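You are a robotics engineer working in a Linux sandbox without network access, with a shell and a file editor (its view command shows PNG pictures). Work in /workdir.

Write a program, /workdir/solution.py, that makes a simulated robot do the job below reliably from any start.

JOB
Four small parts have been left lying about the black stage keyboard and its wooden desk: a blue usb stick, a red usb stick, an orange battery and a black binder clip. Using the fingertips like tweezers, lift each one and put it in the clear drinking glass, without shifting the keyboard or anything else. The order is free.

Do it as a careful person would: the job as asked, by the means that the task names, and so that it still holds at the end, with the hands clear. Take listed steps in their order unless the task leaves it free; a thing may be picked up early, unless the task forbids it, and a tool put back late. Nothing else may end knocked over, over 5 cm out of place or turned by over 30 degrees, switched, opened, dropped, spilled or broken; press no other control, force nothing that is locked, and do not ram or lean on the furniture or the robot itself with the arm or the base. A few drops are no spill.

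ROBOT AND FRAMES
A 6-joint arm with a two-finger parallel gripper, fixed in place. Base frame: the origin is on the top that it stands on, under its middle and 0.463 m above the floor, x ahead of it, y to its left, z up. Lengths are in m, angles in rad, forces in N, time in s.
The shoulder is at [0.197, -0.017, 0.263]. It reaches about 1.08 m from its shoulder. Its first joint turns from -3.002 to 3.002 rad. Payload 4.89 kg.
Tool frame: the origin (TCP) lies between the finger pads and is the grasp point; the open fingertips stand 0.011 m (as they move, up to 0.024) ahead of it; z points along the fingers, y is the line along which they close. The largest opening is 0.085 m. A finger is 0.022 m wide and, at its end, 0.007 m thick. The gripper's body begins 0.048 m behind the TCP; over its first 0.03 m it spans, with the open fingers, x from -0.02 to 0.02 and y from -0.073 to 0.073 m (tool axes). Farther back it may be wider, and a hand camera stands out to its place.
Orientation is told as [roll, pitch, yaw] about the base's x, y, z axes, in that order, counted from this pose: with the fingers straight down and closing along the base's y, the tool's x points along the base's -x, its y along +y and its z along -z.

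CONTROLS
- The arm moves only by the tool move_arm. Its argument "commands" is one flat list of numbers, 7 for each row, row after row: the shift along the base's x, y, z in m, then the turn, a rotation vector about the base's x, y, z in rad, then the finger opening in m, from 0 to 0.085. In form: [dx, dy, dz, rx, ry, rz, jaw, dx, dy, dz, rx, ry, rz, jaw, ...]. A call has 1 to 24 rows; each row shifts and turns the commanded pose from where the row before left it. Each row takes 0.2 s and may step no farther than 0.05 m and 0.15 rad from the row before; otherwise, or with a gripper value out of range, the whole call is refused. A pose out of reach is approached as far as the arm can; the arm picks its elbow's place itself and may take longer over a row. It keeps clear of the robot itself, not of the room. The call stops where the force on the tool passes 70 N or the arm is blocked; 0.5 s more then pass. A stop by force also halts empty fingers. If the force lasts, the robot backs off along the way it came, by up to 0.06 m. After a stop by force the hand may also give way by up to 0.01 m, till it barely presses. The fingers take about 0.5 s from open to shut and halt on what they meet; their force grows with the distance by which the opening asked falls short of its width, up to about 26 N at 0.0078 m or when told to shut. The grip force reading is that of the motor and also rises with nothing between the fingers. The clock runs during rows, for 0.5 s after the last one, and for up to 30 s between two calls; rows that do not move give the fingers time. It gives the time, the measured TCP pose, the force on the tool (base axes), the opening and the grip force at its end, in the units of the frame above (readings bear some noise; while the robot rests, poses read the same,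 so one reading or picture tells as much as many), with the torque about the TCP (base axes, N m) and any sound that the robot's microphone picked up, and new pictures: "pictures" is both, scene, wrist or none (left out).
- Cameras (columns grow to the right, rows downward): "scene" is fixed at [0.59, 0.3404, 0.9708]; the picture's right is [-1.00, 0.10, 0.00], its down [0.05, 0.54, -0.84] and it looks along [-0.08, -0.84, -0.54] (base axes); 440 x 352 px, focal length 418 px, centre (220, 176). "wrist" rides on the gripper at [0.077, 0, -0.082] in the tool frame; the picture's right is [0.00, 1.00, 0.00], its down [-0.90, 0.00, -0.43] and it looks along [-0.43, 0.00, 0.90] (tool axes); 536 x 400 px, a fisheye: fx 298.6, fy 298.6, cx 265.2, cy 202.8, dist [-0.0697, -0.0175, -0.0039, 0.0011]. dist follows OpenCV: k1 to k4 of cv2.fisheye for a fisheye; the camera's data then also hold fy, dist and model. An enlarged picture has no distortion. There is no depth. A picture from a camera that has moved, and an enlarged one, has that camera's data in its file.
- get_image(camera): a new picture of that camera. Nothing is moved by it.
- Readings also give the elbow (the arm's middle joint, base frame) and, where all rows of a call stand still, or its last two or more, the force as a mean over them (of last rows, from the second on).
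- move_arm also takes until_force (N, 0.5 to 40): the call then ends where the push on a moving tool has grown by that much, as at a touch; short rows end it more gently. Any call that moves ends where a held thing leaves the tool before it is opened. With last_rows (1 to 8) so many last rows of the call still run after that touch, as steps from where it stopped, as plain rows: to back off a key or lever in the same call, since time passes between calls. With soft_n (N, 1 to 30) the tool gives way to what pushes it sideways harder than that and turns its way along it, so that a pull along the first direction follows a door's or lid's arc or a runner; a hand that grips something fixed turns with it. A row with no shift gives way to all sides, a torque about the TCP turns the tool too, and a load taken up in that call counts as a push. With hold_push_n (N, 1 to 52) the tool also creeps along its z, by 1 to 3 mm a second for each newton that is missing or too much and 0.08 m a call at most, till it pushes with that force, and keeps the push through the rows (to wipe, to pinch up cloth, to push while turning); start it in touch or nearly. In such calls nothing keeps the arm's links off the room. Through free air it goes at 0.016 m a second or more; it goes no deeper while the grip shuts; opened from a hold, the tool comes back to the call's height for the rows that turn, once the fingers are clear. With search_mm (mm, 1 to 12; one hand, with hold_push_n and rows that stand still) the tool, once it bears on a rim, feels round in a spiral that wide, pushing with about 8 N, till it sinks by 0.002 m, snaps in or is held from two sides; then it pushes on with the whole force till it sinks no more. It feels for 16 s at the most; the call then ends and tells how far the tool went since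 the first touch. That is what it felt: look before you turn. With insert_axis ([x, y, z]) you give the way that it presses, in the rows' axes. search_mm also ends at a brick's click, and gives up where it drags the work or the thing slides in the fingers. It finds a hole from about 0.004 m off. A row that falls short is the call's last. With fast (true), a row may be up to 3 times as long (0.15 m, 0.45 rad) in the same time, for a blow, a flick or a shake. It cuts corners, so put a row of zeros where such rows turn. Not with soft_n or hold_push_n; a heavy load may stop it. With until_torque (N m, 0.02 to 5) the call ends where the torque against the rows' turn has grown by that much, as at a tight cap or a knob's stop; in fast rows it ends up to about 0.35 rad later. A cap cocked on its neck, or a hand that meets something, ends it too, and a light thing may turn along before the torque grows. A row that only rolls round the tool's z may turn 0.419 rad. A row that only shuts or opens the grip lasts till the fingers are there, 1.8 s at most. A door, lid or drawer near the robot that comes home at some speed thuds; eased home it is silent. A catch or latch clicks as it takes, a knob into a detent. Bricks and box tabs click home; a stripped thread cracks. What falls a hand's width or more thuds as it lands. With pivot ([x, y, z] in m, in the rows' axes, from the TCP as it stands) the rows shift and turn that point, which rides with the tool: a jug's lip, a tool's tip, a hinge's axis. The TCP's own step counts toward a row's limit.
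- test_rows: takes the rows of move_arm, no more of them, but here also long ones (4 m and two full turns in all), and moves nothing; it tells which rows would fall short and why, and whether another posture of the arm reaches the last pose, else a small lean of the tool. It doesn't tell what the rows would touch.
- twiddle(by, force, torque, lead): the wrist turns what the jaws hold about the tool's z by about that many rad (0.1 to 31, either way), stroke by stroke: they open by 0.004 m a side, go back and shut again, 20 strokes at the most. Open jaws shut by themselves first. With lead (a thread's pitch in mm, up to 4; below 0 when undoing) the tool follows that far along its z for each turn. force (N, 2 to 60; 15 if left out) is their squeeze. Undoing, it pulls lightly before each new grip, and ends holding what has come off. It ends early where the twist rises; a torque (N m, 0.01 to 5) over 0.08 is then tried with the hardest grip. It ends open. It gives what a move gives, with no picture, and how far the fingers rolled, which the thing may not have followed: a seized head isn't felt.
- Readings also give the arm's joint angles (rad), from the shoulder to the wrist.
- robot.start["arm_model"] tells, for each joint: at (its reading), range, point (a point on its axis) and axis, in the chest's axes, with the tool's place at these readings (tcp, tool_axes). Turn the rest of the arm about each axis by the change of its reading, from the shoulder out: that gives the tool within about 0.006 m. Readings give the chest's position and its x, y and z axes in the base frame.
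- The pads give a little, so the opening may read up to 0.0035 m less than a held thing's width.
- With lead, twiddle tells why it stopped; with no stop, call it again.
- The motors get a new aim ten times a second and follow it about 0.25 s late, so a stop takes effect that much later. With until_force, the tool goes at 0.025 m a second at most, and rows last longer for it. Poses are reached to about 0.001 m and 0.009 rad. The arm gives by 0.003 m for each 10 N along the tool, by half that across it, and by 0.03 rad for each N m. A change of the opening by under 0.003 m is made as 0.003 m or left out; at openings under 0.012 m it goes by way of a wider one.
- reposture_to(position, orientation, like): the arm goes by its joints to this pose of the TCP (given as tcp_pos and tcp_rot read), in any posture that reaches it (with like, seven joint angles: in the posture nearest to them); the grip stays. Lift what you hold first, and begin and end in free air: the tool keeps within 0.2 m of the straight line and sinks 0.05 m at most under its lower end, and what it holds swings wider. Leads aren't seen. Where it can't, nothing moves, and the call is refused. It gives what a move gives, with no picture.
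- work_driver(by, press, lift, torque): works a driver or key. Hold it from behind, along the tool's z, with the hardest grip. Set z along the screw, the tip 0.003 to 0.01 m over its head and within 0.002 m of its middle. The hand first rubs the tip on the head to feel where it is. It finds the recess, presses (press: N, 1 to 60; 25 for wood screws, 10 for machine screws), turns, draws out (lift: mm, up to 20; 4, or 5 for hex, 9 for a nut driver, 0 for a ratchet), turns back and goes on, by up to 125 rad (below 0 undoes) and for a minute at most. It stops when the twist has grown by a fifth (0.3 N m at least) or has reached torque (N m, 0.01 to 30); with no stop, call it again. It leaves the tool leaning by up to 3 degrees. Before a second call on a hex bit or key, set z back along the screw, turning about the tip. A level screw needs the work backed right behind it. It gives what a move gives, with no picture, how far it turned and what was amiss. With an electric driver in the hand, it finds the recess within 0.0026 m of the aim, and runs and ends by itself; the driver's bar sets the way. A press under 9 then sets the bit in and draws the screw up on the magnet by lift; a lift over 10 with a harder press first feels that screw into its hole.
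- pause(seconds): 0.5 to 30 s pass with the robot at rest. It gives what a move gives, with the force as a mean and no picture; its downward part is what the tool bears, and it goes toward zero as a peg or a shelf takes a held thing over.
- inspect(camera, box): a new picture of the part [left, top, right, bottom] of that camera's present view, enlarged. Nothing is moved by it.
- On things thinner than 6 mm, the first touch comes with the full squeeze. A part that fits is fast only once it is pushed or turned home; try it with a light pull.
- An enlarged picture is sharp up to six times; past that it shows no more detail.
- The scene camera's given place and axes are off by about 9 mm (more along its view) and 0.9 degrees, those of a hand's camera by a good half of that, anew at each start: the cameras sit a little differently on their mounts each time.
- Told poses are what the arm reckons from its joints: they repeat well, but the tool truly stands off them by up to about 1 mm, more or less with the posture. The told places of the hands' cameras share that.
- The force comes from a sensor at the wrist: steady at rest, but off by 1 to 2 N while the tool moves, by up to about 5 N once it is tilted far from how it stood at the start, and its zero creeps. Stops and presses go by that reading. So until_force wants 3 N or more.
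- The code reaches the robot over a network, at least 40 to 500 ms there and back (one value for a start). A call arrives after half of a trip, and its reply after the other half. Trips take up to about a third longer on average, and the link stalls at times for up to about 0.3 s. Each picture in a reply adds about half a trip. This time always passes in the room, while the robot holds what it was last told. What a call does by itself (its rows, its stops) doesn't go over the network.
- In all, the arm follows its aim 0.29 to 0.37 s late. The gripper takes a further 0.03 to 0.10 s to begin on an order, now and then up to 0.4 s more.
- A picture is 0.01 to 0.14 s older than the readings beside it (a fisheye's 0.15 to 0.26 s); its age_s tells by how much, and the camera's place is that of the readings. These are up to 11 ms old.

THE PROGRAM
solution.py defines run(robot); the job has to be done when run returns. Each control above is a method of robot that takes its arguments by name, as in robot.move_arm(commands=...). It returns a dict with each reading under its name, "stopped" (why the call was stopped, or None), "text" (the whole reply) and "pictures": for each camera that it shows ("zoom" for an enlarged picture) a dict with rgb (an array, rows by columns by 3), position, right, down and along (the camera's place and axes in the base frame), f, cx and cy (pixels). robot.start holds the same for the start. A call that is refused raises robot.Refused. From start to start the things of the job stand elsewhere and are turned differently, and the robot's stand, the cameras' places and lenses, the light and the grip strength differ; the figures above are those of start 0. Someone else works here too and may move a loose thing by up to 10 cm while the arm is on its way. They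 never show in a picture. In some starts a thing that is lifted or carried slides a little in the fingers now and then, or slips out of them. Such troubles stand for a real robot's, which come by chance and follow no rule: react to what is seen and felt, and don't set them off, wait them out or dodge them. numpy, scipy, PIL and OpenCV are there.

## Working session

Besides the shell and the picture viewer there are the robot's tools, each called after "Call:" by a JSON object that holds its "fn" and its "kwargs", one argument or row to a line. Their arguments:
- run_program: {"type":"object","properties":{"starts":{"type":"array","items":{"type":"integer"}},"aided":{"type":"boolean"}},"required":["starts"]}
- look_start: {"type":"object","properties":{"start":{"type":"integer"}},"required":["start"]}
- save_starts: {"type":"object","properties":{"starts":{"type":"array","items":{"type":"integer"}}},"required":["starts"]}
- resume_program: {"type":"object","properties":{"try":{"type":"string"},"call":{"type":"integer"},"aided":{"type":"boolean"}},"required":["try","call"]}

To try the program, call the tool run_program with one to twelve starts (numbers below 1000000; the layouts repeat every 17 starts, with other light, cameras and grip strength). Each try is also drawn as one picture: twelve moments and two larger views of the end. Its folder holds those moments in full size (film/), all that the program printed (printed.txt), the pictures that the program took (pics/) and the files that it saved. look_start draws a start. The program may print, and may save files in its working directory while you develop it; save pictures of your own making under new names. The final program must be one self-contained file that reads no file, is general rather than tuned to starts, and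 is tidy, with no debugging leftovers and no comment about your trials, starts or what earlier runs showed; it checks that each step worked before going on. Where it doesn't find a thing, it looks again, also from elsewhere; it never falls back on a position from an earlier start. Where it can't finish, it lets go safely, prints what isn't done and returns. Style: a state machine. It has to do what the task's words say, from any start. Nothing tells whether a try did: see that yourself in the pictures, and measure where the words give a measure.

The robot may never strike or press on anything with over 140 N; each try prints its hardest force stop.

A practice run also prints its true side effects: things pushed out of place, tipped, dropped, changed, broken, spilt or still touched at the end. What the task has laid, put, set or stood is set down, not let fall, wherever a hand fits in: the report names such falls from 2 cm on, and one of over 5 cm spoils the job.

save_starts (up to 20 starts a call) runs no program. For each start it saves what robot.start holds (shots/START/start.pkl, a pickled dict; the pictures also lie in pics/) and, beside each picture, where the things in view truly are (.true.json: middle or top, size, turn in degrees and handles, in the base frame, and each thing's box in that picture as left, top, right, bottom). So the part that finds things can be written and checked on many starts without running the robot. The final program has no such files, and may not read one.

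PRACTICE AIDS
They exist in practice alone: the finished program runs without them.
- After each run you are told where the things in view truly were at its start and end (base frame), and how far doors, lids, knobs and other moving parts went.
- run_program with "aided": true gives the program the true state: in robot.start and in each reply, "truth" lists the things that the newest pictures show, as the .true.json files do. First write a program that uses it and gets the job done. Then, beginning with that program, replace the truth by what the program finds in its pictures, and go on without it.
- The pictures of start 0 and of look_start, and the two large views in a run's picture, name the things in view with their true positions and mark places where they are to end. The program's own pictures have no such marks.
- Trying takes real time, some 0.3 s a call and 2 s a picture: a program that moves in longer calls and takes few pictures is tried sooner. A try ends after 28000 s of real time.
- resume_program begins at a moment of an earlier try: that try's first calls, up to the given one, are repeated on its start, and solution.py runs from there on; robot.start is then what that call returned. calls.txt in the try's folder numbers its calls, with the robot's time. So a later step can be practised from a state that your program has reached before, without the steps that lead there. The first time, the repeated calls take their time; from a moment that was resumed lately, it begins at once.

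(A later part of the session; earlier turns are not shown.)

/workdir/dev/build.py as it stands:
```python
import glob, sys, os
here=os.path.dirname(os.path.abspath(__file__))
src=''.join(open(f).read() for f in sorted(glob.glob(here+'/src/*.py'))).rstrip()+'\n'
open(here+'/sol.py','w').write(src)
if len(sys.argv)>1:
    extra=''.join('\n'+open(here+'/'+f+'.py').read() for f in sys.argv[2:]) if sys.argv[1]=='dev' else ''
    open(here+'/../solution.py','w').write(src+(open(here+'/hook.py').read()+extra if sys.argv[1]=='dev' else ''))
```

Call:
{"fn": "resume_program", "kwargs": {
  "try": "027_start101",
  "call": 225,
  "aided": true
}}

```text
start 101: the program ran to its end; ended at 636 s after 149 calls; force stops 0; side effects: none; picture: runs/030_start101/film.png
truly, at the start (base frame, m): usb stick middle [0.673, -0.275, 0.419], turned 135.0 degrees; drinking glass middle [0.491, -0.429, 0.345], turned -28.0 degrees; usb stick middle [0.79, -0.194, 0.401], turned 131.0 degrees; rechargeable battery middle [0.438, -0.651, 0.309], turned 135.0 degrees; binder clip middle [0.35, -0.506, 0.31], turned -6.0 degrees; white master button middle [0.592, -0.473, 0.552], slid to -0.0 (shut 0.0, open 0.002); highest c key middle [0.727, -0.194, 0.384], turned to -0.0 degrees (shut 0.0, open 2.0)
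truly, at the end (base frame, m): usb stick middle [0.5, -0.435, 0.314], turned 117.0 degrees; drinking glass middle [0.491, -0.428, 0.345], turned -28.0 degrees; usb stick middle [0.79, -0.194, 0.401], turned 131.0 degrees; rechargeable battery middle [0.438, -0.511, 0.309], turned -172.0 degrees; binder clip middle [0.424, -0.473, 0.318], turned 68.0 degrees; white master button middle [0.592, -0.473, 0.552], slid to -0.0 (shut 0.0, open 0.002); channel seven treble knob middle [0.617, -0.496, 0.559], turned to 135.0 degrees (shut 0.0, open 270.0); channel seven bass knob middle [0.638, -0.477, 0.552], turned to 195.0 degrees (shut 0.0, open 270.0); keyboard power switch middle [0.605, -0.293, 0.424], turned to 11.0 degrees (shut -11.0, open 11.0); channel seven pan knob middle [0.658, -0.458, 0.544], turned to 135.0 degrees (shut 0.0, open 270.0); channel six treble knob middle [0.636, -0.516, 0.559], turned to 165.0 degrees (shut 0.0, open 270.0); channel seven fader middle [0.676, -0.442, 0.536], slid to 0.06 (shut 0.0, open 0.06); channel six bass knob middle [0.656, -0.497, 0.552], turned to 225.0 degrees (shut 0.0, open 270.0); channel six pan knob middle [0.677, -0.478, 0.544], turned to 135.0 degrees (shut 0.0, open 270.0); channel five treble knob middle [0.654, -0.536, 0.559], turned to 195.0 degrees (shut 0.0, open 270.0); channel six fader middle [0.694, -0.462, 0.536], slid to 0.06 (shut 0.0, open 0.06)
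truly, parts that move: white master button slides from 0 (shut) to 2 (open) mm: -0 at the start, -0 to -0 on the way, -0 at the end; highest c key turns from 0 (shut) to 2 (open) degrees: -0 at the start, -0 to -0 on the way, -0 at the end; channel seven treble knob turns from 0 (shut) to 270 (open) degrees: 135 at the start, 135 to 135 on the way, 135 at the end; channel seven bass knob turns from 0 (shut) to 270 (open) degrees: 195 at the start, 195 to 195 on the way, 195 at the end; channel six treble knob turns from 0 (shut) to 270 (open) degrees: 165 at the start, 165 to 165 on the way, 165 at the end; channel six bass knob turns from 0 (shut) to 270 (open) degrees: 225 at the start, 225 to 225 on the way, 225 at the end; channel seven pan knob turns from 0 (shut) to 270 (open) degrees: 135 at the start, 135 to 135 on the way, 135 at the end; channel five treble knob turns from 0 (shut) to 270 (open) degrees: 195 at the start, 195 to 195 on the way, 195 at the end
aim: no room for the hand at the blue USB stick
blue USB stick: in the glass
```

```bash
cd /workdir/dev; grep -n "feel False\|measure\|truth\|PUSH\|DRAGGED" ../runs/030*/trace.txt | cut -c1-200; grep -h "plan_grasp\|before\|after\|== drag\|truth" ../runs/020*/trace.txt | grep -B2 -A2 "== drag" | cut -c1-200
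```

```text
16:[475.4 c44 r204]    feel False err mm [-0.3 -0.3  6.7 -4.   5.  -5. ] z 0.3258 F [-1.0, -0.6, 0.7]
25:[480.7 c47 r214]    truth [('usb stick', [0.529, -0.643, 0.306], 91.0, 90), ('drinking ', [0.491, -0.428, 0.345], -28.0, 0)]
41:[493.6 c59 r250]    measure [27, 29] ([ 0.5299 -0.6424  0.3055] [   0.    -0.  -179.1] 1.00) 0.5s
43:[496.1 c60 r254]    truth [('usb stick', [0.529, -0.643, 0.306], 91.0, 90), ('drinking ', [0.491, -0.428, 0.345], -28.0, 0)]
51:[506.6 c66 r278]    feel False err mm [-0.4 -0.5  2.9  2.  -2.7 -3.4] z 0.3346 F [-0.7, 0.0, 0.6]
52:[509.4 c67 r287]    PUSH True [ 0.1 -0.7  1.  -1.4 -1.4 -0.1] [0.5, -0.6, 2.8] None
54:[513.4 c71 r299]    DRAGGED [-0.0244  0.0175  0.    ] [ 0.0987 -0.0987  0.7854] [array([-0.0223,  0.0168, -0.0005])]
62:[519.8 c77 r316]    measure [35, 37] ([ 0.5081 -0.6271  0.3055] [  -0.     0.  -179.1] 0.84) 0.4s
64:[522.3 c78 r320]    truth [('usb stick', [0.507, -0.627, 0.306], 91.0, 90), ('drinking ', [0.491, -0.428, 0.345], -28.0, 0)]
72:[533.0 c84 r346]    feel False err mm [ 0.   0.7  3.   0.5  4.6 -6.7] z 0.3347 F [-1.0, 0.0, 1.0]
73:[535.9 c85 r354]    PUSH True [-0.7  0.2  0.9  0.   0.  -0. ] [0.3, 0.2, 2.8] None
75:[538.5 c88 r363]    DRAGGED [-0.0284 -0.0096  0.    ] [-0.0987 -0.0987 -0.7854] [array([-0.0271, -0.0094, -0.0005])]
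83:[545.0 c94 r382]    measure [43, 45] ([ 0.4798 -0.637   0.3055] [   0.    -0.  -179.1] 0.84) 0.5s
85:[547.5 c95 r386]    truth [('usb stick', [0.479, -0.636, 0.306], 91.0, 90), ('drinking ', [0.491, -0.428, 0.345], -28.0, 0)]
93:[558.0 c101 r411]    feel False err mm [-0.1 -0.3  3.  -3.5 -0.7  1.2] z 0.3334 F [-0.7, -0.3, 0.6]
94:[560.9 c102 r419]    PUSH True [-0.5 -0.3  0.8 -1.4 -1.4  0. ] [-0.4, -0.7, 2.8] None
96:[563.5 c105 r427]    DRAGGED [-0.027   0.0131  0.    ] [ 0.     -0.     -2.3562] [array([-0.0235,  0.0108, -0.0005])]
104:[569.3 c111 r445]    measure [51, 53] ([ 0.4543 -0.6253  0.3054] [   0.    -0.  -179.3] 1.00) 0.4s
106:[571.8 c112 r450]    truth [('usb stick', [0.455, -0.625, 0.306], 91.0, 90), ('drinking ', [0.491, -0.428, 0.345], -28.0, 0), ('usb stick', [0.79, -0.194, 0.401], 131.0, 90)]
114:[583.8 c118 r478]    feel False err mm [-1.4  0.   3.1  0.4 -1.9 -4.1] z 0.3349 F [-2.2, 0.7, -1.0]
115:[586.7 c119 r487]    PUSH True [-0.3 -0.1  0.9 -0.7 -2.  -1. ] [-0.6, 0.0, 2.2] None
117:[589.7 c122 r497]    DRAGGED [-0.0259  0.0151  0.    ] [-0.     -0.6981 -3.1416] [array([-0.0242,  0.015 , -0.0005])]
125:[594.3 c128 r510]    measure [59, 61] ([ 0.4298 -0.6106  0.3055] [  -0.    -0.  -179.6] 1.00) 0.3s
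127:[596.6 c129 r514]    truth [('usb stick', [0.43, -0.61, 0.306], 90.0, 90), ('drinking ', [0.491, -0.428, 0.345], -28.0, 0)]
[350.7 c145 r419]    truth [('usb stick', [0.603, -0.398, 0.306], 103.0, 90), ('drinking ', [0.455, -0.428, 0.345], -51.0, 0), ('usb stick', [0.79, -0.194, 0.401], 131.0, 90)]
[360.4 c149 r429]    before [ 0.6016 -0.3977  0.3057] [-0.0283  0.0283  0.    ]
[360.4 c149 r429] == drag blue USB stick [ 0.5903 -0.3952  0.3405 -0.1378 -0.4201  1.5762] w 0.0
[373.1 c155 r445]    after [ 0.573  -0.3692  0.3056] ['([ 0.603  -0.3972  0.3052] [ 0.  0. 12.] 0.31)']
[373.1 c155 r446]    plan_grasp  pinch [ 0.5873 -0.3975  0.3309 -0.0324 -0.4351 -2.9322] aside [-0.0622 -0.015   0.    ] w 0.018 open 0.032 cost 0.4 pull None 1.0s
--
[265.6 c146 r365]    truth [('usb stick', [0.424, -0.555, 0.306], -42.0, 90), ('drinking ', [0.419, -0.426, 0.345], -141.0, 0), ('usb stick', [0.754, -0.229, 0.401], 131.0, 90)]
[272.3 c150 r373]    before [ 0.424  -0.5547  0.3067] [-0.   -0.06  0.  ]
[272.3 c150 r373] == drag blue USB stick [ 0.423  -0.5553  0.3396  0.0382 -0.0381 -0.784 ] w 0.0
[282.9 c156 r386]    after [ 0.4238 -0.6148  0.3076] ['([ 0.4258 -0.6048  0.3051] [ 0.  0. 60.] 0.38)']
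[282.9 c156 r386]    plan_grasp  pinch [ 0.4268 -0.6031  0.3278  0.     -0.     -2.0944] aside [-0.035  -0.0606  0.    ] w 0.018 open 0.032 cost 0.0 pull None 0.1s
```

```bash
cd /workdir/dev; awk 'length>120' src/*.py; python build.py dev; cp -r src src_031
```

```text
(no output)
```

Call:
{"fn": "run_program", "kwargs": {
  "starts": [110,111,112,113,114,115,116,117,118,119,120,121],
  "aided": false
}}

```text
start 110: the program ran to its end; ended at 308 s after 157 calls; force stops 0; side effects: none; picture: runs/031_start110/film.png
truly, at the start (base frame, m): usb stick middle [0.673, -0.275, 0.419], turned 135.0 degrees; drinking glass middle [0.432, -0.487, 0.345], turned -4.0 degrees; usb stick middle [0.79, -0.194, 0.401], turned 131.0 degrees; rechargeable battery middle [0.438, -0.651, 0.309], turned 135.0 degrees; binder clip middle [0.342, -0.572, 0.31], turned -56.0 degrees; keyboard power switch middle [0.605, -0.293, 0.424], turned to 11.0 degrees (shut -11.0, open 11.0); highest c key middle [0.727, -0.194, 0.384], turned to -0.0 degrees (shut 0.0, open 2.0); very high a sharp key middle [0.731, -0.235, 0.396], turned to -0.0 degrees (shut 0.0, open 3.0); very high b key middle [0.748, -0.202, 0.384], turned to -0.0 degrees (shut 0.0, open 2.0); very high g sharp key middle [0.75, -0.253, 0.396], turned to -0.0 degrees (shut 0.0, open 3.0); very high a key middle [0.766, -0.22, 0.384], turned to -0.0 degrees (shut 0.0, open 2.0); controller record button middle [0.694, -0.379, 0.515], slid to -0.0 (shut 0.0, open 0.002); controller stop button middle [0.68, -0.393, 0.52], slid to -0.0 (shut 0.0, open 0.002); controller play button middle [0.665, -0.407, 0.526], slid to -0.0 (shut 0.0, open 0.002); very high g key middle [0.784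, -0.238, 0.384], turned to -0.0 degrees (shut 0.0, open 2.0); very high f key middle [0.801, -0.255, 0.384], turned to -0.0 degrees (shut 0.0, open 2.0)
truly, at the end (base frame, m): usb stick middle [0.436, -0.483, 0.332], turned 130.0 degrees; drinking glass middle [0.432, -0.487, 0.345], turned -4.0 degrees; usb stick middle [0.428, -0.49, 0.337], turned 128.0 degrees; rechargeable battery middle [0.439, -0.477, 0.323], turned 126.0 degrees; binder clip middle [0.431, -0.489, 0.318], turned -50.0 degrees; channel seven treble knob middle [0.617, -0.496, 0.559], turned to 135.0 degrees (shut 0.0, open 270.0); channel six treble knob middle [0.636, -0.516, 0.559], turned to 165.0 degrees (shut 0.0, open 270.0); channel six bass knob middle [0.656, -0.497, 0.552], turned to 225.0 degrees (shut 0.0, open 270.0); keyboard power switch middle [0.605, -0.293, 0.424], turned to 11.0 degrees (shut -11.0, open 11.0); channel five treble knob middle [0.654, -0.536, 0.559], turned to 195.0 degrees (shut 0.0, open 270.0); controller stop button middle [0.68, -0.393, 0.52], slid to -0.0 (shut 0.0, open 0.002); channel five bass knob middle [0.675, -0.517, 0.552], turned to 135.0 degrees (shut 0.0, open 270.0); controller record button middle [0.694, -0.379, 0.515], slid to -0.0 (shut 0.0, open 0.002); channel four treble knob middle [0.673, -0.556, 0.559], turned to 225.0 degrees (shut 0.0, open 270.0); channel four pan knob middle [0.714, -0.518, 0.544], turned to 135.0 degrees (shut 0.0, open 270.0); channel three treble knob middle [0.692, -0.576, 0.559], turned to 135.0 degrees (shut 0.0, open 270.0)
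truly, parts that move: keyboard power switch turns from -11 (shut) to 11 (open) degrees: 11 at the start, 11 to 11 on the way, 11 at the end; highest c key turns from 0 (shut) to 2 (open) degrees: -0 at the start, -0 to -0 on the way, -0 at the end; very high a sharp key turns from 0 (shut) to 3 (open) degrees: -0 at the start, -0 to -0 on the way, -0 at the end; very high b key turns from 0 (shut) to 2 (open) degrees: -0 at the start, -0 to -0 on the way, -0 at the end; very high g sharp key turns from 0 (shut) to 3 (open) degrees: -0 at the start, -0 to -0 on the way, -0 at the end; very high a key turns from 0 (shut) to 2 (open) degrees: -0 at the start, -0 to -0 on the way, -0 at the end; controller record button slides from 0 (shut) to 2 (open) mm: -0 at the start, -0 to -0 on the way, -0 at the end; controller stop button slides from 0 (shut) to 2 (open) mm: -0 at the start, -0 to -0 on the way, -0 at the end
binder clip: in the glass
battery: in the glass
blue USB stick: in the glass
red USB stick: in the glass

start 111: the program ran to its end; ended at 300 s after 148 calls; force stops 0; side effects: none; picture: runs/031_start111/film.png
truly, at the start (base frame, m): usb stick middle [0.673, -0.275, 0.419], turned 135.0 degrees; drinking glass middle [0.402, -0.503, 0.345], turned 166.0 degrees; usb stick middle [0.79, -0.194, 0.401], turned 131.0 degrees; rechargeable battery middle [0.438, -0.651, 0.309], turned 135.0 degrees; binder clip middle [0.28, -0.532, 0.31], turned 134.0 degrees; keyboard power switch middle [0.605, -0.293, 0.424], turned to 11.0 degrees (shut -11.0, open 11.0); controller play button middle [0.665, -0.407, 0.526], slid to -0.0 (shut 0.0, open 0.002); controller stop button middle [0.68, -0.393, 0.52], slid to -0.0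 (shut 0.0, open 0.002); controller record button middle [0.694, -0.379, 0.515], slid to -0.0 (shut 0.0, open 0.002); highest c key middle [0.727, -0.194, 0.384], turned to -0.0 degrees (shut 0.0, open 2.0); white master button middle [0.592, -0.473, 0.552], slid to -0.0 (shut 0.0, open 0.002)
truly, at the end (base frame, m): usb stick middle [0.403, -0.501, 0.332], turned 135.0 degrees; drinking glass middle [0.402, -0.503, 0.345], turned 166.0 degrees; usb stick middle [0.409, -0.499, 0.34], turned 132.0 degrees; rechargeable battery middle [0.39, -0.515, 0.323], turned 133.0 degrees; binder clip middle [0.396, -0.506, 0.318], turned 133.0 degrees; white master button middle [0.592, -0.473, 0.552], slid to -0.0 (shut 0.0, open 0.002); channel seven treble knob middle [0.617, -0.496, 0.559], turned to 135.0 degrees (shut 0.0, open 270.0); channel seven bass knob middle [0.638, -0.477, 0.552], turned to 195.0 degrees (shut 0.0, open 270.0); channel six treble knob middle [0.636, -0.516, 0.559], turned to 165.0 degrees (shut 0.0, open 270.0); channel seven pan knob middle [0.658, -0.458, 0.544], turned to 135.0 degrees (shut 0.0, open 270.0); channel six bass knob middle [0.656, -0.497, 0.552], turned to 225.0 degrees (shut 0.0, open 270.0); controller play button middle [0.665, -0.407, 0.526], slid to -0.0 (shut 0.0, open 0.002); channel five treble knob middle [0.654, -0.536, 0.559], turned to 195.0 degrees (shut 0.0, open 270.0); keyboard power switch middle [0.605, -0.293, 0.424], turned to 11.0 degrees (shut -11.0, open 11.0); channel seven fader middle [0.676, -0.442, 0.536], slid to 0.06 (shut 0.0, open 0.06); channel six pan knob middle [0.677, -0.478, 0.544], turned to 135.0 degrees (shut 0.0, open 270.0)
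truly, parts that move: keyboard power switch turns from -11 (shut) to 11 (open) degrees: 11 at the start, 11 to 11 on the way, 11 at the end; controller play button slides from 0 (shut) to 2 (open) mm: -0 at the start, -0 to -0 on the way, -0 at the end; controller stop button slides from 0 (shut) to 2 (open) mm: -0 at the start, -0 to -0 on the way, -0 at the end; controller record button slides from 0 (shut) to 2 (open) mm: -0 at the start, -0 to -0 on the way, -0 at the end; highest c key turns from 0 (shut) to 2 (open) degrees: -0 at the start, -0 to -0 on the way, -0 at the end; white master button slides from 0 (shut) to 2 (open) mm: -0 at the start, -0 to -0 on the way, -0 at the end; very high a sharp key turns from 0 (shut) to 3 (open) degrees: -0 at the start, -0 to -0 on the way, -0 at the end; very high b key turns from 0 (shut) to 2 (open) degrees: -0 at the start, -0 to -0 on the way, -0 at the end
binder clip: in the glass
battery: in the glass
blue USB stick: in the glass
red USB stick: in the glass

start 112: the program ran to its end; ended at 311 s after 146 calls; force stops 0; side effects: none; picture: runs/031_start112/film.png
truly, at the start (base frame, m): usb stick middle [0.673, -0.346, 0.419], turned 135.0 degrees; drinking glass middle [0.436, -0.482, 0.345], turned 113.0 degrees; usb stick middle [0.79, -0.264, 0.401], turned 131.0 degrees; rechargeable battery middle [0.438, -0.721, 0.309], turned 135.0 degrees; binder clip middle [0.312, -0.644, 0.31], turned -130.0 degrees; keyboard power switch middle [0.605, -0.363, 0.424], turned to 11.0 degrees (shut -11.0, open 11.0)
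truly, at the end (base frame, m): usb stick middle [0.452, -0.475, 0.328], turned 121.0 degrees; drinking glass middle [0.437, -0.481, 0.345], turned 112.0 degrees; usb stick middle [0.425, -0.494, 0.329], turned 133.0 degrees; rechargeable battery middle [0.444, -0.486, 0.326], turned 134.0 degrees; binder clip middle [0.439, -0.483, 0.318], turned -133.0 degrees; keyboard power switch middle [0.605, -0.363, 0.424], turned to 11.0 degrees (shut -11.0, open 11.0); channel seven treble knob middle [0.617, -0.566, 0.559], turned to 135.0 degrees (shut 0.0, open 270.0); channel seven bass knob middle [0.638, -0.547, 0.552], turned to 195.0 degrees (shut 0.0, open 270.0); channel seven pan knob middle [0.658, -0.528, 0.544], turned to 135.0 degrees (shut 0.0, open 270.0); channel six treble knob middle [0.636, -0.587, 0.559], turned to 165.0 degrees (shut 0.0, open 270.0); channel seven fader middle [0.676, -0.512, 0.536], slid to 0.06 (shut 0.0, open 0.06); channel six bass knob middle [0.656, -0.568, 0.552], turned to 225.0 degrees (shut 0.0, open 270.0); channel six pan knob middle [0.677, -0.549, 0.544], turned to 135.0 degrees (shut 0.0, open 270.0); channel five treble knob middle [0.654, -0.607, 0.559], turned to 195.0 degrees (shut 0.0, open 270.0); channel six fader middle [0.694, -0.532, 0.536], slid to 0.06 (shut 0.0, open 0.06); channel five bass knob middle [0.675, -0.588, 0.552], turned to 135.0 degrees (shut 0.0, open 270.0)
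truly, parts that move: keyboard power switch turns from -11 (shut) to 11 (open) degrees: 11 at the start, 11 to 11 on the way, 11 at the end; channel seven bass knob turns from 0 (shut) to 270 (open) degrees: 195 at the start, 195 to 195 on the way, 195 at the end; channel seven treble knob turns from 0 (shut) to 270 (open) degrees: 135 at the start, 135 to 135 on the way, 135 at the end; channel six pan knob turns from 0 (shut) to 270 (open) degrees: 135 at the start, 135 to 135 on the way, 135 at the end; channel six bass knob turns from 0 (shut) to 270 (open) degrees: 225 at the start, 225 to 225 on the way, 225 at the end; channel six treble knob turns from 0 (shut) to 270 (open) degrees: 165 at the start, 165 to 165 on the way, 165 at the end; very high a sharp key turns from 0 (shut) to 3 (open) degrees: -0 at the start, -0 to -0 on the way, -0 at the end; highest c key turns from 0 (shut) to 2 (open) degrees: -0 at the start, -0 to -0 on the way, -0 at the end
binder clip: in the glass
battery: in the glass
blue USB stick: in the glass
red USB stick: in the glass

start 113: the program ran to its end; ended at 316 s after 150 calls; force stops 0; side effects: none; picture: runs/031_start113/film.png
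truly, at the start (base frame, m): usb stick middle [0.673, -0.275, 0.419], turned 135.0 degrees; drinking glass middle [0.42, -0.427, 0.345], turned -88.0 degrees; usb stick middle [0.79, -0.194, 0.401], turned 131.0 degrees; rechargeable battery middle [0.438, -0.651, 0.309], turned 135.0 degrees; binder clip middle [0.33, -0.537, 0.31], turned -51.0 degrees
truly, at the end (base frame, m): usb stick middle [0.422, -0.422, 0.332], turned 135.0 degrees; drinking glass middle [0.42, -0.427, 0.345], turned -88.0 degrees; usb stick middle [0.418, -0.425, 0.339], turned 133.0 degrees; rechargeable battery middle [0.432, -0.417, 0.323], turned 131.0 degrees; binder clip middle [0.42, -0.424, 0.318], turned -42.0 degrees; white master button middle [0.592, -0.473, 0.552], slid to -0.0 (shut 0.0, open 0.002); channel seven treble knob middle [0.617, -0.496, 0.559], turned to 135.0 degrees (shut 0.0, open 270.0); channel seven bass knob middle [0.638, -0.477, 0.552], turned to 195.0 degrees (shut 0.0, open 270.0); channel six treble knob middle [0.636, -0.516, 0.559], turned to 165.0 degrees (shut 0.0, open 270.0); channel seven pan knob middle [0.658, -0.458, 0.544], turned to 135.0 degrees (shut 0.0, open 270.0); controller play button middle [0.665, -0.407, 0.526], slid to -0.0 (shut 0.0, open 0.002); keyboard power switch middle [0.605, -0.293, 0.424], turned to 11.0 degrees (shut -11.0, open 11.0); channel six bass knob middle [0.656, -0.497, 0.552], turned to 225.0 degrees (shut 0.0, open 270.0); channel seven fader middle [0.676, -0.442, 0.536], slid to 0.06 (shut 0.0, open 0.06); controller stop button middle [0.68, -0.393, 0.52], slid to -0.0 (shut 0.0, open 0.002); channel six pan knob middle [0.677, -0.478, 0.544], turned to 135.0 degrees (shut 0.0, open 270.0)
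truly, parts that move: white master button slides from 0 (shut) to 2 (open) mm: -0 at the start, -0 to -0 on the way, -0 at the end; channel seven treble knob turns from 0 (shut) to 270 (open) degrees: 135 at the start, 135 to 135 on the way, 135 at the end; channel seven bass knob turns from 0 (shut) to 270 (open) degrees: 195 at the start, 195 to 195 on the way, 195 at the end; channel six treble knob turns from 0 (shut) to 270 (open) degrees: 165 at the start, 165 to 165 on the way, 165 at the end; channel seven pan knob turns from 0 (shut) to 270 (open) degrees: 135 at the start, 135 to 135 on the way, 135 at the end; channel six bass knob turns from 0 (shut) to 270 (open) degrees: 225 at the start, 225 to 225 on the way, 225 at the end; channel five treble knob turns from 0 (shut) to 270 (open) degrees: 195 at the start, 195 to 195 on the way, 195 at the end; controller play button slides from 0 (shut) to 2 (open) mm: -0 at the start, -0 to -0 on the way, -0 at the end
binder clip: in the glass
battery: in the glass
blue USB stick: in the glass
red USB stick: in the glass

start 114: the program ran to its end; ended at 294 s after 149 calls; force stops 0; side effects: none; picture: runs/031_start114/film.png
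truly, at the start (base frame, m): usb stick middle [0.673, -0.275, 0.419], turned 135.0 degrees; drinking glass middle [0.448, -0.434, 0.345], turned 63.0 degrees; usb stick middle [0.79, -0.194, 0.401], turned 131.0 degrees; rechargeable battery middle [0.438, -0.651, 0.309], turned 135.0 degrees; binder clip middle [0.337, -0.508, 0.31], turned -68.0 degrees
truly, at the end (base frame, m): usb stick middle [0.454, -0.435, 0.331], turned 163.0 degrees; drinking glass middle [0.448, -0.434, 0.345], turned 63.0 degrees; usb stick middle [0.447, -0.435, 0.338], turned 135.0 degrees; rechargeable battery middle [0.462, -0.424, 0.322], turned 128.0 degrees; binder clip middle [0.45, -0.435, 0.318], turned -68.0 degrees; white master button middle [0.592, -0.473, 0.552], slid to -0.0 (shut 0.0, open 0.002); channel seven treble knob middle [0.617, -0.496, 0.559], turned to 135.0 degrees (shut 0.0, open 270.0); channel seven bass knob middle [0.638, -0.477, 0.552], turned to 195.0 degrees (shut 0.0, open 270.0); controller play button middle [0.665, -0.407, 0.526], slid to -0.0 (shut 0.0, open 0.002); channel seven pan knob middle [0.658, -0.458, 0.544], turned to 135.0 degrees (shut 0.0, open 270.0); channel six treble knob middle [0.636, -0.516, 0.559], turned to 165.0 degrees (shut 0.0, open 270.0); keyboard power switch middle [0.605, -0.293, 0.424], turned to 11.0 degrees (shut -11.0, open 11.0); channel six bass knob middle [0.656, -0.497, 0.552], turned to 225.0 degrees (shut 0.0, open 270.0); channel seven fader middle [0.676, -0.442, 0.536], slid to 0.06 (shut 0.0, open 0.06); controller stop button middle [0.68, -0.393, 0.52], slid to -0.0 (shut 0.0, open 0.002); channel six pan knob middle [0.677, -0.478, 0.544], turned to 135.0 degrees (shut 0.0, open 270.0)
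truly, parts that move: white master button slides from 0 (shut) to 2 (open) mm: -0 at the start, -0 to -0 on the way, -0 at the end; channel seven treble knob turns from 0 (shut) to 270 (open) degrees: 135 at the start, 135 to 135 on the way, 135 at the end; channel seven bass knob turns from 0 (shut) to 270 (open) degrees: 195 at the start, 195 to 195 on the way, 195 at the end; channel six treble knob turns from 0 (shut) to 270 (open) degrees: 165 at the start, 165 to 165 on the way, 165 at the end; channel seven pan knob turns from 0 (shut) to 270 (open) degrees: 135 at the start, 135 to 135 on the way, 135 at the end; channel six bass knob turns from 0 (shut) to 270 (open) degrees: 225 at the start, 225 to 225 on the way, 225 at the end; channel five treble knob turns from 0 (shut) to 270 (open) degrees: 195 at the start, 195 to 195 on the way, 195 at the end; controller play button slides from 0 (shut) to 2 (open) mm: -0 at the start, -0 to -0 on the way, -0 at the end
binder clip: in the glass
battery: in the glass
blue USB stick: in the glass
red USB stick: in the glass

start 115: the program ran to its end; ended at 318 s after 148 calls; force stops 0; side effects: none; picture: runs/031_start115/film.png
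truly, at the start (base frame, m): usb stick middle [0.673, -0.275, 0.419], turned 135.0 degrees; drinking glass middle [0.489, -0.398, 0.345], turned -111.0 degrees; usb stick middle [0.79, -0.194, 0.401], turned 131.0 degrees; rechargeable battery middle [0.438, -0.651, 0.309], turned 135.0 degrees; binder clip middle [0.346, -0.503, 0.31], turned 80.0 degrees; keyboard power switch middle [0.605, -0.293, 0.424], turned to 11.0 degrees (shut -11.0, open 11.0)
truly, at the end (base frame, m): usb stick middle [0.489, -0.414, 0.327], turned 144.0 degrees; drinking glass middle [0.489, -0.398, 0.345], turned -111.0 degrees; usb stick middle [0.477, -0.379, 0.323], turned -81.0 degrees; rechargeable battery middle [0.48, -0.402, 0.324], turned -148.0 degrees; binder clip middle [0.487, -0.394, 0.318], turned 89.0 degrees; white master button middle [0.592, -0.473, 0.552], slid to -0.0 (shut 0.0, open 0.002); channel seven treble knob middle [0.617, -0.496, 0.559], turned to 135.0 degrees (shut 0.0, open 270.0); keyboard power switch middle [0.605, -0.293, 0.424], turned to 11.0 degrees (shut -11.0, open 11.0); channel seven bass knob middle [0.638, -0.477, 0.552], turned to 195.0 degrees (shut 0.0, open 270.0); controller play button middle [0.665, -0.407, 0.526], slid to -0.0 (shut 0.0, open 0.002); channel seven pan knob middle [0.658, -0.458, 0.544], turned to 135.0 degrees (shut 0.0, open 270.0); controller stop button middle [0.68, -0.393, 0.52], slid to -0.0 (shut 0.0, open 0.002); channel six treble knob middle [0.636, -0.516, 0.559], turned to 165.0 degrees (shut 0.0, open 270.0); channel seven fader middle [0.676, -0.442, 0.536], slid to 0.06 (shut 0.0, open 0.06); channel six bass knob middle [0.656, -0.497, 0.552], turned to 225.0 degrees (shut 0.0, open 270.0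); controller record button middle [0.694, -0.379, 0.515], slid to -0.0 (shut 0.0, open 0.002)
truly, parts that move: keyboard power switch turns from -11 (shut) to 11 (open) degrees: 11 at the start, 11 to 11 on the way, 11 at the end; highest c key turns from 0 (shut) to 2 (open) degrees: -0 at the start, -0 to -0 on the way, -0 at the end; very high b key turns from 0 (shut) to 2 (open) degrees: -0 at the start, -0 to -0 on the way, -0 at the end; very high a sharp key turns from 0 (shut) to 3 (open) degrees: -0 at the start, -0 to -0 on the way, -0 at the end; white master button slides from 0 (shut) to 2 (open) mm: -0 at the start, -0 to -0 on the way, -0 at the end; channel seven treble knob turns from 0 (shut) to 270 (open) degrees: 135 at the start, 135 to 135 on the way, 135 at the end; channel six treble knob turns from 0 (shut) to 270 (open) degrees: 165 at the start, 165 to 165 on the way, 165 at the end; channel seven bass knob turns from 0 (shut) to 270 (open) degrees: 195 at the start, 195 to 195 on the way, 195 at the end
binder clip: in the glass
battery: in the glass
blue USB stick: in the glass
red USB stick: in the glass

start 116: the program ran to its end; ended at 686 s after 410 calls; force stops 0; side effects: stick on the floor; picture: runs/031_start116/film.png
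truly, at the start (base frame, m): usb stick middle [0.673, -0.275, 0.419], turned 135.0 degrees; drinking glass middle [0.535, -0.358, 0.345], turned 149.0 degrees; usb stick middle [0.79, -0.194, 0.401], turned 131.0 degrees; rechargeable battery middle [0.438, -0.651, 0.309], turned 135.0 degrees; binder clip middle [0.301, -0.544, 0.31], turned 58.0 degrees
truly, at the end (base frame, m): drinking glass middle [0.535, -0.358, 0.345], turned 149.0 degrees; usb stick middle [0.518, -0.345, 0.324], turned -15.0 degrees; rechargeable battery middle [0.536, -0.367, 0.324], turned -97.0 degrees; binder clip middle [0.535, -0.358, 0.318], turned 136.0 degrees; channel seven treble knob middle [0.617, -0.496, 0.559], turned to 135.0 degrees (shut 0.0, open 270.0); channel seven bass knob middle [0.638, -0.477, 0.552], turned to 195.0 degrees (shut 0.0, open 270.0); channel seven pan knob middle [0.658, -0.458, 0.544], turned to 135.0 degrees (shut 0.0, open 270.0); channel six treble knob middle [0.636, -0.516, 0.559], turned to 165.0 degrees (shut 0.0, open 270.0); channel six bass knob middle [0.656, -0.497, 0.552], turned to 225.0 degrees (shut 0.0, open 270.0); channel six pan knob middle [0.677, -0.478, 0.544], turned to 135.0 degrees (shut 0.0, open 270.0); channel six fader middle [0.694, -0.462, 0.536], slid to 0.06 (shut 0.0, open 0.06); channel five treble knob middle [0.654, -0.536, 0.559], turned to 195.0 degrees (shut 0.0, open 270.0); channel five bass knob middle [0.675, -0.517, 0.552], turned to 135.0 degrees (shut 0.0, open 270.0); channel five pan knob middle [0.695, -0.498, 0.544], turned to 135.0 degrees (shut 0.0, open 270.0); channel five fader middle [0.713, -0.482, 0.536], slid to 0.06 (shut 0.0, open 0.06); channel four treble knob middle [0.673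, -0.556, 0.559], turned to 225.0 degrees (shut 0.0, open 270.0)
truly, parts that move: channel seven treble knob turns from 0 (shut) to 270 (open) degrees: 135 at the start, 135 to 135 on the way, 135 at the end; channel seven bass knob turns from 0 (shut) to 270 (open) degrees: 195 at the start, 195 to 195 on the way, 195 at the end; channel six treble knob turns from 0 (shut) to 270 (open) degrees: 165 at the start, 165 to 165 on the way, 165 at the end; channel seven pan knob turns from 0 (shut) to 270 (open) degrees: 135 at the start, 135 to 135 on the way, 135 at the end; channel six bass knob turns from 0 (shut) to 270 (open) degrees: 225 at the start, 225 to 225 on the way, 225 at the end; channel five treble knob turns from 0 (shut) to 270 (open) degrees: 195 at the start, 195 to 195 on the way, 195 at the end; channel six pan knob turns from 0 (shut) to 270 (open) degrees: 135 at the start, 135 to 135 on the way, 135 at the end; channel five bass knob turns from 0 (shut) to 270 (open) degrees: 135 at the start, 135 to 135 on the way, 135 at the end
approach: the binder clip has been moved
carry: the blue USB stick slipped out of the fingers
aim: the blue USB stick isn't where it was thought to be
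aim: the blue USB stick isn't where it was thought to be
aim: the blue USB stick isn't where it was thought to be
aim: the blue USB stick isn't where it was thought to be
aim: the blue USB stick isn't where it was thought to be
aim: the blue USB stick isn't where it was thought to be
aim: the blue USB stick isn't where it was thought to be
binder clip: in the glass
battery: in the glass
blue USB stick: NOT FOUND
red USB stick: in the glass

start 117: the program ran to its end; ended at 284 s after 148 calls; force stops 0; side effects: none; picture: runs/031_start117/film.png
truly, at the start (base frame, m): usb stick middle [0.673, -0.275, 0.419], turned 135.0 degrees; drinking glass middle [0.499, -0.39, 0.345], turned -14.0 degrees; usb stick middle [0.79, -0.194, 0.401], turned 131.0 degrees; rechargeable battery middle [0.438, -0.651, 0.309], turned 135.0 degrees; binder clip middle [0.291, -0.536, 0.31], turned -101.0 degrees
truly, at the end (base frame, m): usb stick middle [0.508, -0.381, 0.322], turned 139.0 degrees; drinking glass middle [0.499, -0.39, 0.345], turned -14.0 degrees; usb stick middle [0.506, -0.384, 0.331], turned 135.0 degrees; rechargeable battery middle [0.504, -0.407, 0.317], turned -162.0 degrees; binder clip middle [0.502, -0.383, 0.318], turned -96.0 degrees; white master button middle [0.592, -0.473, 0.552], slid to -0.0 (shut 0.0, open 0.002); channel seven treble knob middle [0.617, -0.496, 0.559], turned to 135.0 degrees (shut 0.0, open 270.0); keyboard power switch middle [0.605, -0.293, 0.424], turned to 11.0 degrees (shut -11.0, open 11.0); channel seven bass knob middle [0.638, -0.477, 0.552], turned to 195.0 degrees (shut 0.0, open 270.0); controller play button middle [0.665, -0.407, 0.526], slid to -0.0 (shut 0.0, open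 0.002); channel seven pan knob middle [0.658, -0.458, 0.544], turned to 135.0 degrees (shut 0.0, open 270.0); controller stop button middle [0.68, -0.393, 0.52], slid to -0.0 (shut 0.0, open 0.002); channel seven fader middle [0.676, -0.442, 0.536], slid to 0.06 (shut 0.0, open 0.06); channel six treble knob middle [0.636, -0.516, 0.559], turned to 165.0 degrees (shut 0.0, open 270.0); controller record button middle [0.694, -0.379, 0.515], slid to -0.0 (shut 0.0, open 0.002); channel six bass knob middle [0.656, -0.497, 0.552], turned to 225.0 degrees (shut 0.0, open 270.0)
truly, parts that move: white master button slides from 0 (shut) to 2 (open) mm: -0 at the start, -0 to -0 on the way, -0 at the end; channel seven treble knob turns from 0 (shut) to 270 (open) degrees: 135 at the start, 135 to 135 on the way, 135 at the end; channel seven bass knob turns from 0 (shut) to 270 (open) degrees: 195 at the start, 195 to 195 on the way, 195 at the end; channel six treble knob turns from 0 (shut) to 270 (open) degrees: 165 at the start, 165 to 165 on the way, 165 at the end; channel seven pan knob turns from 0 (shut) to 270 (open) degrees: 135 at the start, 135 to 135 on the way, 135 at the end; channel six bass knob turns from 0 (shut) to 270 (open) degrees: 225 at the start, 225 to 225 on the way, 225 at the end; channel five treble knob turns from 0 (shut) to 270 (open) degrees: 195 at the start, 195 to 195 on the way, 195 at the end; controller play button slides from 0 (shut) to 2 (open) mm: -0 at the start, -0 to -0 on the way, -0 at the end
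binder clip: in the glass
battery: in the glass
blue USB stick: in the glass
red USB stick: in the glass

start 118: the program ran to its end; ended at 306 s after 149 calls; force stops 0; side effects: none; picture: runs/031_start118/film.png
truly, at the start (base frame, m): usb stick middle [0.673, -0.275, 0.419], turned 135.0 degrees; drinking glass middle [0.491, -0.429, 0.345], turned -28.0 degrees; usb stick middle [0.79, -0.194, 0.401], turned 131.0 degrees; rechargeable battery middle [0.438, -0.651, 0.309], turned 135.0 degrees; binder clip middle [0.35, -0.506, 0.31], turned -6.0 degrees; keyboard power switch middle [0.605, -0.293, 0.424], turned to 11.0 degrees (shut -11.0, open 11.0); highest c key middle [0.727, -0.194, 0.384], turned to -0.0 degrees (shut 0.0, open 2.0); very high a sharp key middle [0.731, -0.235, 0.396], turned to -0.0 degrees (shut 0.0, open 3.0); very high b key middle [0.748, -0.202, 0.384], turned to -0.0 degrees (shut 0.0, open 2.0); very high a key middle [0.766, -0.22, 0.384], turned to -0.0 degrees (shut 0.0, open 2.0); very high g sharp key middle [0.75, -0.253, 0.396], turned to -0.0 degrees (shut 0.0, open 3.0); controller record button middle [0.694, -0.379, 0.515], slid to -0.0 (shut 0.0, open 0.002); controller stop button middle [0.68, -0.393, 0.52], slid to -0.0 (shut 0.0, open 0.002); very high g key middle [0.784, -0.238, 0.384], turned to -0.0 degrees (shut 0.0, open 2.0); controller play button middle [0.665, -0.407, 0.526], slid to -0.0 (shut 0.0, open 0.002); very high f sharp key middle [0.769, -0.272, 0.396], turned to -0.0 degrees (shut 0.0, open 3.0)
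truly, at the end (base frame, m): usb stick middle [0.505, -0.444, 0.319], turned 125.0 degrees; drinking glass middle [0.491, -0.428, 0.345], turned -28.0 degrees; usb stick middle [0.497, -0.416, 0.323], turned -129.0 degrees; rechargeable battery middle [0.499, -0.434, 0.317], turned -139.0 degrees; binder clip middle [0.466, -0.428, 0.335], turned -87.0 degrees; channel seven treble knob middle [0.617, -0.496, 0.559], turned to 135.0 degrees (shut 0.0, open 270.0); channel seven bass knob middle [0.638, -0.477, 0.552], turned to 195.0 degrees (shut 0.0, open 270.0); keyboard power switch middle [0.605, -0.293, 0.424], turned to 11.0 degrees (shut -11.0, open 11.0); channel seven pan knob middle [0.658, -0.458, 0.544], turned to 135.0 degrees (shut 0.0, open 270.0); channel six treble knob middle [0.636, -0.516, 0.559], turned to 165.0 degrees (shut 0.0, open 270.0); channel seven fader middle [0.676, -0.442, 0.536], slid to 0.06 (shut 0.0, open 0.06); channel six bass knob middle [0.656, -0.497, 0.552], turned to 225.0 degrees (shut 0.0, open 270.0); channel six pan knob middle [0.677, -0.478, 0.544], turned to 135.0 degrees (shut 0.0, open 270.0); channel five treble knob middle [0.654, -0.536, 0.559], turned to 195.0 degrees (shut 0.0, open 270.0); channel six fader middle [0.694, -0.462, 0.536], slid to 0.06 (shut 0.0, open 0.06); channel five bass knob middle [0.675, -0.517, 0.552], turned to 135.0 degrees (shut 0.0, open 270.0)
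truly, parts that move: keyboard power switch turns from -11 (shut) to 11 (open) degrees: 11 at the start, 11 to 11 on the way, 11 at the end; highest c key turns from 0 (shut) to 2 (open) degrees: -0 at the start, -0 to -0 on the way, -0 at the end; very high a sharp key turns from 0 (shut) to 3 (open) degrees: -0 at the start, -0 to -0 on the way, -0 at the end; very high b key turns from 0 (shut) to 2 (open) degrees: -0 at the start, -0 to -0 on the way, -0 at the end; very high a key turns from 0 (shut) to 2 (open) degrees: -0 at the start, -0 to -0 on the way, -0 at the end; very high g sharp key turns from 0 (shut) to 3 (open) degrees: -0 at the start, -0 to -0 on the way, -0 at the end; controller record button slides from 0 (shut) to 2 (open) mm: -0 at the start, -0 to -0 on the way, -0 at the end; controller stop button slides from 0 (shut) to 2 (open) mm: -0 at the start, -0 to -0 on the way, -0 at the end
binder clip: in the glass
battery: in the glass
blue USB stick: in the glass
red USB stick: in the glass

start 119: the program ran to its end; ended at 385 s after 186 calls; force stops 0; side effects: none; picture: runs/031_start119/film.png
truly, at the start (base frame, m): usb stick middle [0.673, -0.275, 0.419], turned 135.0 degrees; drinking glass middle [0.47, -0.462, 0.345], turned -117.0 degrees; usb stick middle [0.79, -0.194, 0.401], turned 131.0 degrees; rechargeable battery middle [0.438, -0.651, 0.309], turned 135.0 degrees; binder clip middle [0.367, -0.528, 0.31], turned -91.0 degrees; white master button middle [0.592, -0.473, 0.552], slid to -0.0 (shut 0.0, open 0.002)
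truly, at the end (base frame, m): usb stick middle [0.482, -0.459, 0.331], turned 129.0 degrees; drinking glass middle [0.47, -0.462, 0.345], turned -116.0 degrees; usb stick middle [0.458, -0.452, 0.328], turned 18.0 degrees; rechargeable battery middle [0.482, -0.449, 0.322], turned 134.0 degrees; binder clip middle [0.473, -0.461, 0.318], turned -60.0 degrees; white master button middle [0.592, -0.473, 0.552], slid to -0.0 (shut 0.0, open 0.002); channel seven treble knob middle [0.617, -0.496, 0.559], turned to 135.0 degrees (shut 0.0, open 270.0); channel seven bass knob middle [0.638, -0.477, 0.552], turned to 195.0 degrees (shut 0.0, open 270.0); channel six treble knob middle [0.636, -0.516, 0.559], turned to 165.0 degrees (shut 0.0, open 270.0); channel seven pan knob middle [0.658, -0.458, 0.544], turned to 135.0 degrees (shut 0.0, open 270.0); keyboard power switch middle [0.605, -0.293, 0.424], turned to 11.0 degrees (shut -11.0, open 11.0); channel six bass knob middle [0.656, -0.497, 0.552], turned to 225.0 degrees (shut 0.0, open 270.0); channel seven fader middle [0.676, -0.442, 0.536], slid to 0.06 (shut 0.0, open 0.06); channel six pan knob middle [0.677, -0.478, 0.544], turned to 135.0 degrees (shut 0.0, open 270.0); channel five treble knob middle [0.654, -0.536, 0.559], turned to 195.0 degrees (shut 0.0, open 270.0); channel five bass knob middle [0.675, -0.517, 0.552], turned to 135.0 degrees (shut 0.0, open 270.0)
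truly, parts that move: white master button slides from 0 (shut) to 2 (open) mm: -0 at the start, -0 to -0 on the way, -0 at the end; channel seven treble knob turns from 0 (shut) to 270 (open) degrees: 135 at the start, 135 to 135 on the way, 135 at the end; channel seven bass knob turns from 0 (shut) to 270 (open) degrees: 195 at the start, 195 to 195 on the way, 195 at the end; channel six treble knob turns from 0 (shut) to 270 (open) degrees: 165 at the start, 165 to 165 on the way, 165 at the end; channel seven pan knob turns from 0 (shut) to 270 (open) degrees: 135 at the start, 135 to 135 on the way, 135 at the end; channel six bass knob turns from 0 (shut) to 270 (open) degrees: 225 at the start, 225 to 225 on the way, 225 at the end; channel five treble knob turns from 0 (shut) to 270 (open) degrees: 195 at the start, 195 to 195 on the way, 195 at the end; channel seven fader slides from 0 (shut) to 60 (open) mm: 60 at the start, 60 to 60 on the way, 60 at the end
carry: the red USB stick slipped out of the fingers
aim: the red USB stick isn't where it was thought to be
binder clip: in the glass
battery: in the glass
blue USB stick: in the glass
red USB stick: in the glass

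start 120: the program ran to its end; ended at 321 s after 147 calls; force stops 0; side effects: none; picture: runs/031_start120/film.png
truly, at the start (base frame, m): usb stick middle [0.673, -0.275, 0.419], turned 135.0 degrees; drinking glass middle [0.455, -0.429, 0.345], turned -51.0 degrees; usb stick middle [0.79, -0.194, 0.401], turned 131.0 degrees; rechargeable battery middle [0.438, -0.651, 0.309], turned 135.0 degrees; binder clip middle [0.327, -0.491, 0.31], turned -22.0 degrees; highest c key middle [0.727, -0.194, 0.384], turned to -0.0 degrees (shut 0.0, open 2.0)
truly, at the end (base frame, m): usb stick middle [0.46, -0.418, 0.331], turned 150.0 degrees; drinking glass middle [0.455, -0.428, 0.345], turned -51.0 degrees; usb stick middle [0.458, -0.428, 0.336], turned 134.0 degrees; rechargeable battery middle [0.461, -0.413, 0.322], turned 161.0 degrees; binder clip middle [0.459, -0.432, 0.318], turned -23.0 degrees; channel seven treble knob middle [0.617, -0.496, 0.559], turned to 135.0 degrees (shut 0.0, open 270.0); channel seven bass knob middle [0.638, -0.477, 0.552], turned to 195.0 degrees (shut 0.0, open 270.0); keyboard power switch middle [0.605, -0.293, 0.424], turned to 11.0 degrees (shut -11.0, open 11.0); channel seven pan knob middle [0.658, -0.458, 0.544], turned to 135.0 degrees (shut 0.0, open 270.0); channel six treble knob middle [0.636, -0.516, 0.559], turned to 165.0 degrees (shut 0.0, open 270.0); channel six bass knob middle [0.656, -0.497, 0.552], turned to 225.0 degrees (shut 0.0, open 270.0); channel seven fader middle [0.676, -0.442, 0.536], slid to 0.06 (shut 0.0, open 0.06); channel five treble knob middle [0.654, -0.536, 0.559], turned to 195.0 degrees (shut 0.0, open 270.0); channel six fader middle [0.694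, -0.462, 0.536], slid to 0.06 (shut 0.0, open 0.06); channel five pan knob middle [0.695, -0.498, 0.544], turned to 135.0 degrees (shut 0.0, open 270.0); channel four treble knob middle [0.673, -0.556, 0.559], turned to 225.0 degrees (shut 0.0, open 270.0)
truly, parts that move: highest c key turns from 0 (shut) to 2 (open) degrees: -0 at the start, -0 to -0 on the way, -0 at the end; very high a sharp key turns from 0 (shut) to 3 (open) degrees: -0 at the start, -0 to -0 on the way, -0 at the end; very high b key turns from 0 (shut) to 2 (open) degrees: -0 at the start, -0 to -0 on the way, -0 at the end; very high g sharp key turns from 0 (shut) to 3 (open) degrees: -0 at the start, -0 to -0 on the way, -0 at the end; very high a key turns from 0 (shut) to 2 (open) degrees: -0 at the start, -0 to -0 on the way, -0 at the end; very high f sharp key turns from 0 (shut) to 3 (open) degrees: -0 at the start, -0 to -0 on the way, -0 at the end; very high g key turns from 0 (shut) to 2 (open) degrees: -0 at the start, -0 to -0 on the way, -0 at the end; channel seven fader slides from 0 (shut) to 60 (open) mm: 60 at the start, 60 to 60 on the way, 60 at the end
binder clip: in the glass
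battery: in the glass
blue USB stick: in the glass
red USB stick: in the glass

start 121: the program ran to its end; ended at 396 s after 192 calls; force stops 0; side effects: none; picture: runs/031_start121/film.png
truly, at the start (base frame, m): usb stick middle [0.673, -0.275, 0.419], turned 135.0 degrees; drinking glass middle [0.528, -0.385, 0.345], turned 15.0 degrees; usb stick middle [0.79, -0.194, 0.401], turned 131.0 degrees; rechargeable battery middle [0.438, -0.651, 0.309], turned 135.0 degrees; binder clip middle [0.349, -0.469, 0.31], turned 137.0 degrees
truly, at the end (base frame, m): usb stick middle [0.532, -0.38, 0.324], turned 165.0 degrees; drinking glass middle [0.529, -0.384, 0.345], turned 16.0 degrees; usb stick middle [0.531, -0.379, 0.332], turned 179.0 degrees; rechargeable battery middle [0.512, -0.38, 0.323], turned 78.0 degrees; binder clip middle [0.525, -0.382, 0.318], turned 75.0 degrees; keyboard power switch middle [0.605, -0.293, 0.424], turned to 11.0 degrees (shut -11.0, open 11.0); channel seven treble knob middle [0.617, -0.496, 0.559], turned to 135.0 degrees (shut 0.0, open 270.0); channel six treble knob middle [0.636, -0.516, 0.559], turned to 165.0 degrees (shut 0.0, open 270.0); channel five treble knob middle [0.654, -0.536, 0.559], turned to 195.0 degrees (shut 0.0, open 270.0); channel four treble knob middle [0.673, -0.556, 0.559], turned to 225.0 degrees (shut 0.0, open 270.0); fader controller middle [0.722, -0.49, 0.519], turned 133.0 degrees; fader controller stand middle [0.664, -0.56, 0.421], turned 135.0 degrees; channel three treble knob middle [0.692, -0.576, 0.559], turned to 135.0 degrees (shut 0.0, open 270.0); very high a sharp key middle [0.731, -0.235, 0.396], turned to -0.0 degrees (shut 0.0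, open 3.0); channel three pan knob middle [0.733, -0.538, 0.544], turned to 135.0 degrees (shut 0.0, open 270.0); very high g sharp key middle [0.75, -0.253, 0.396], turned to -0.0 degrees (shut 0.0, open 3.0)
truly, parts that move: channel seven treble knob turns from 0 (shut) to 270 (open) degrees: 135 at the start, 135 to 135 on the way, 135 at the end; channel six treble knob turns from 0 (shut) to 270 (open) degrees: 165 at the start, 165 to 165 on the way, 165 at the end; channel five treble knob turns from 0 (shut) to 270 (open) degrees: 195 at the start, 195 to 195 on the way, 195 at the end; keyboard power switch turns from -11 (shut) to 11 (open) degrees: 11 at the start, 11 to 11 on the way, 11 at the end; channel four treble knob turns from 0 (shut) to 270 (open) degrees: 225 at the start, 225 to 225 on the way, 225 at the end; channel three treble knob turns from 0 (shut) to 270 (open) degrees: 135 at the start, 135 to 135 on the way, 135 at the end; channel two treble knob turns from 0 (shut) to 270 (open) degrees: 165 at the start, 165 to 165 on the way, 165 at the end; channel three pan knob turns from 0 (shut) to 270 (open) degrees: 135 at the start, 135 to 135 on the way, 135 at the end
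approach: the binder clip has been moved
carry: the battery slipped out of the fingers
binder clip: in the glass
battery: in the glass
blue USB stick: in the glass
red USB stick: in the glass
```

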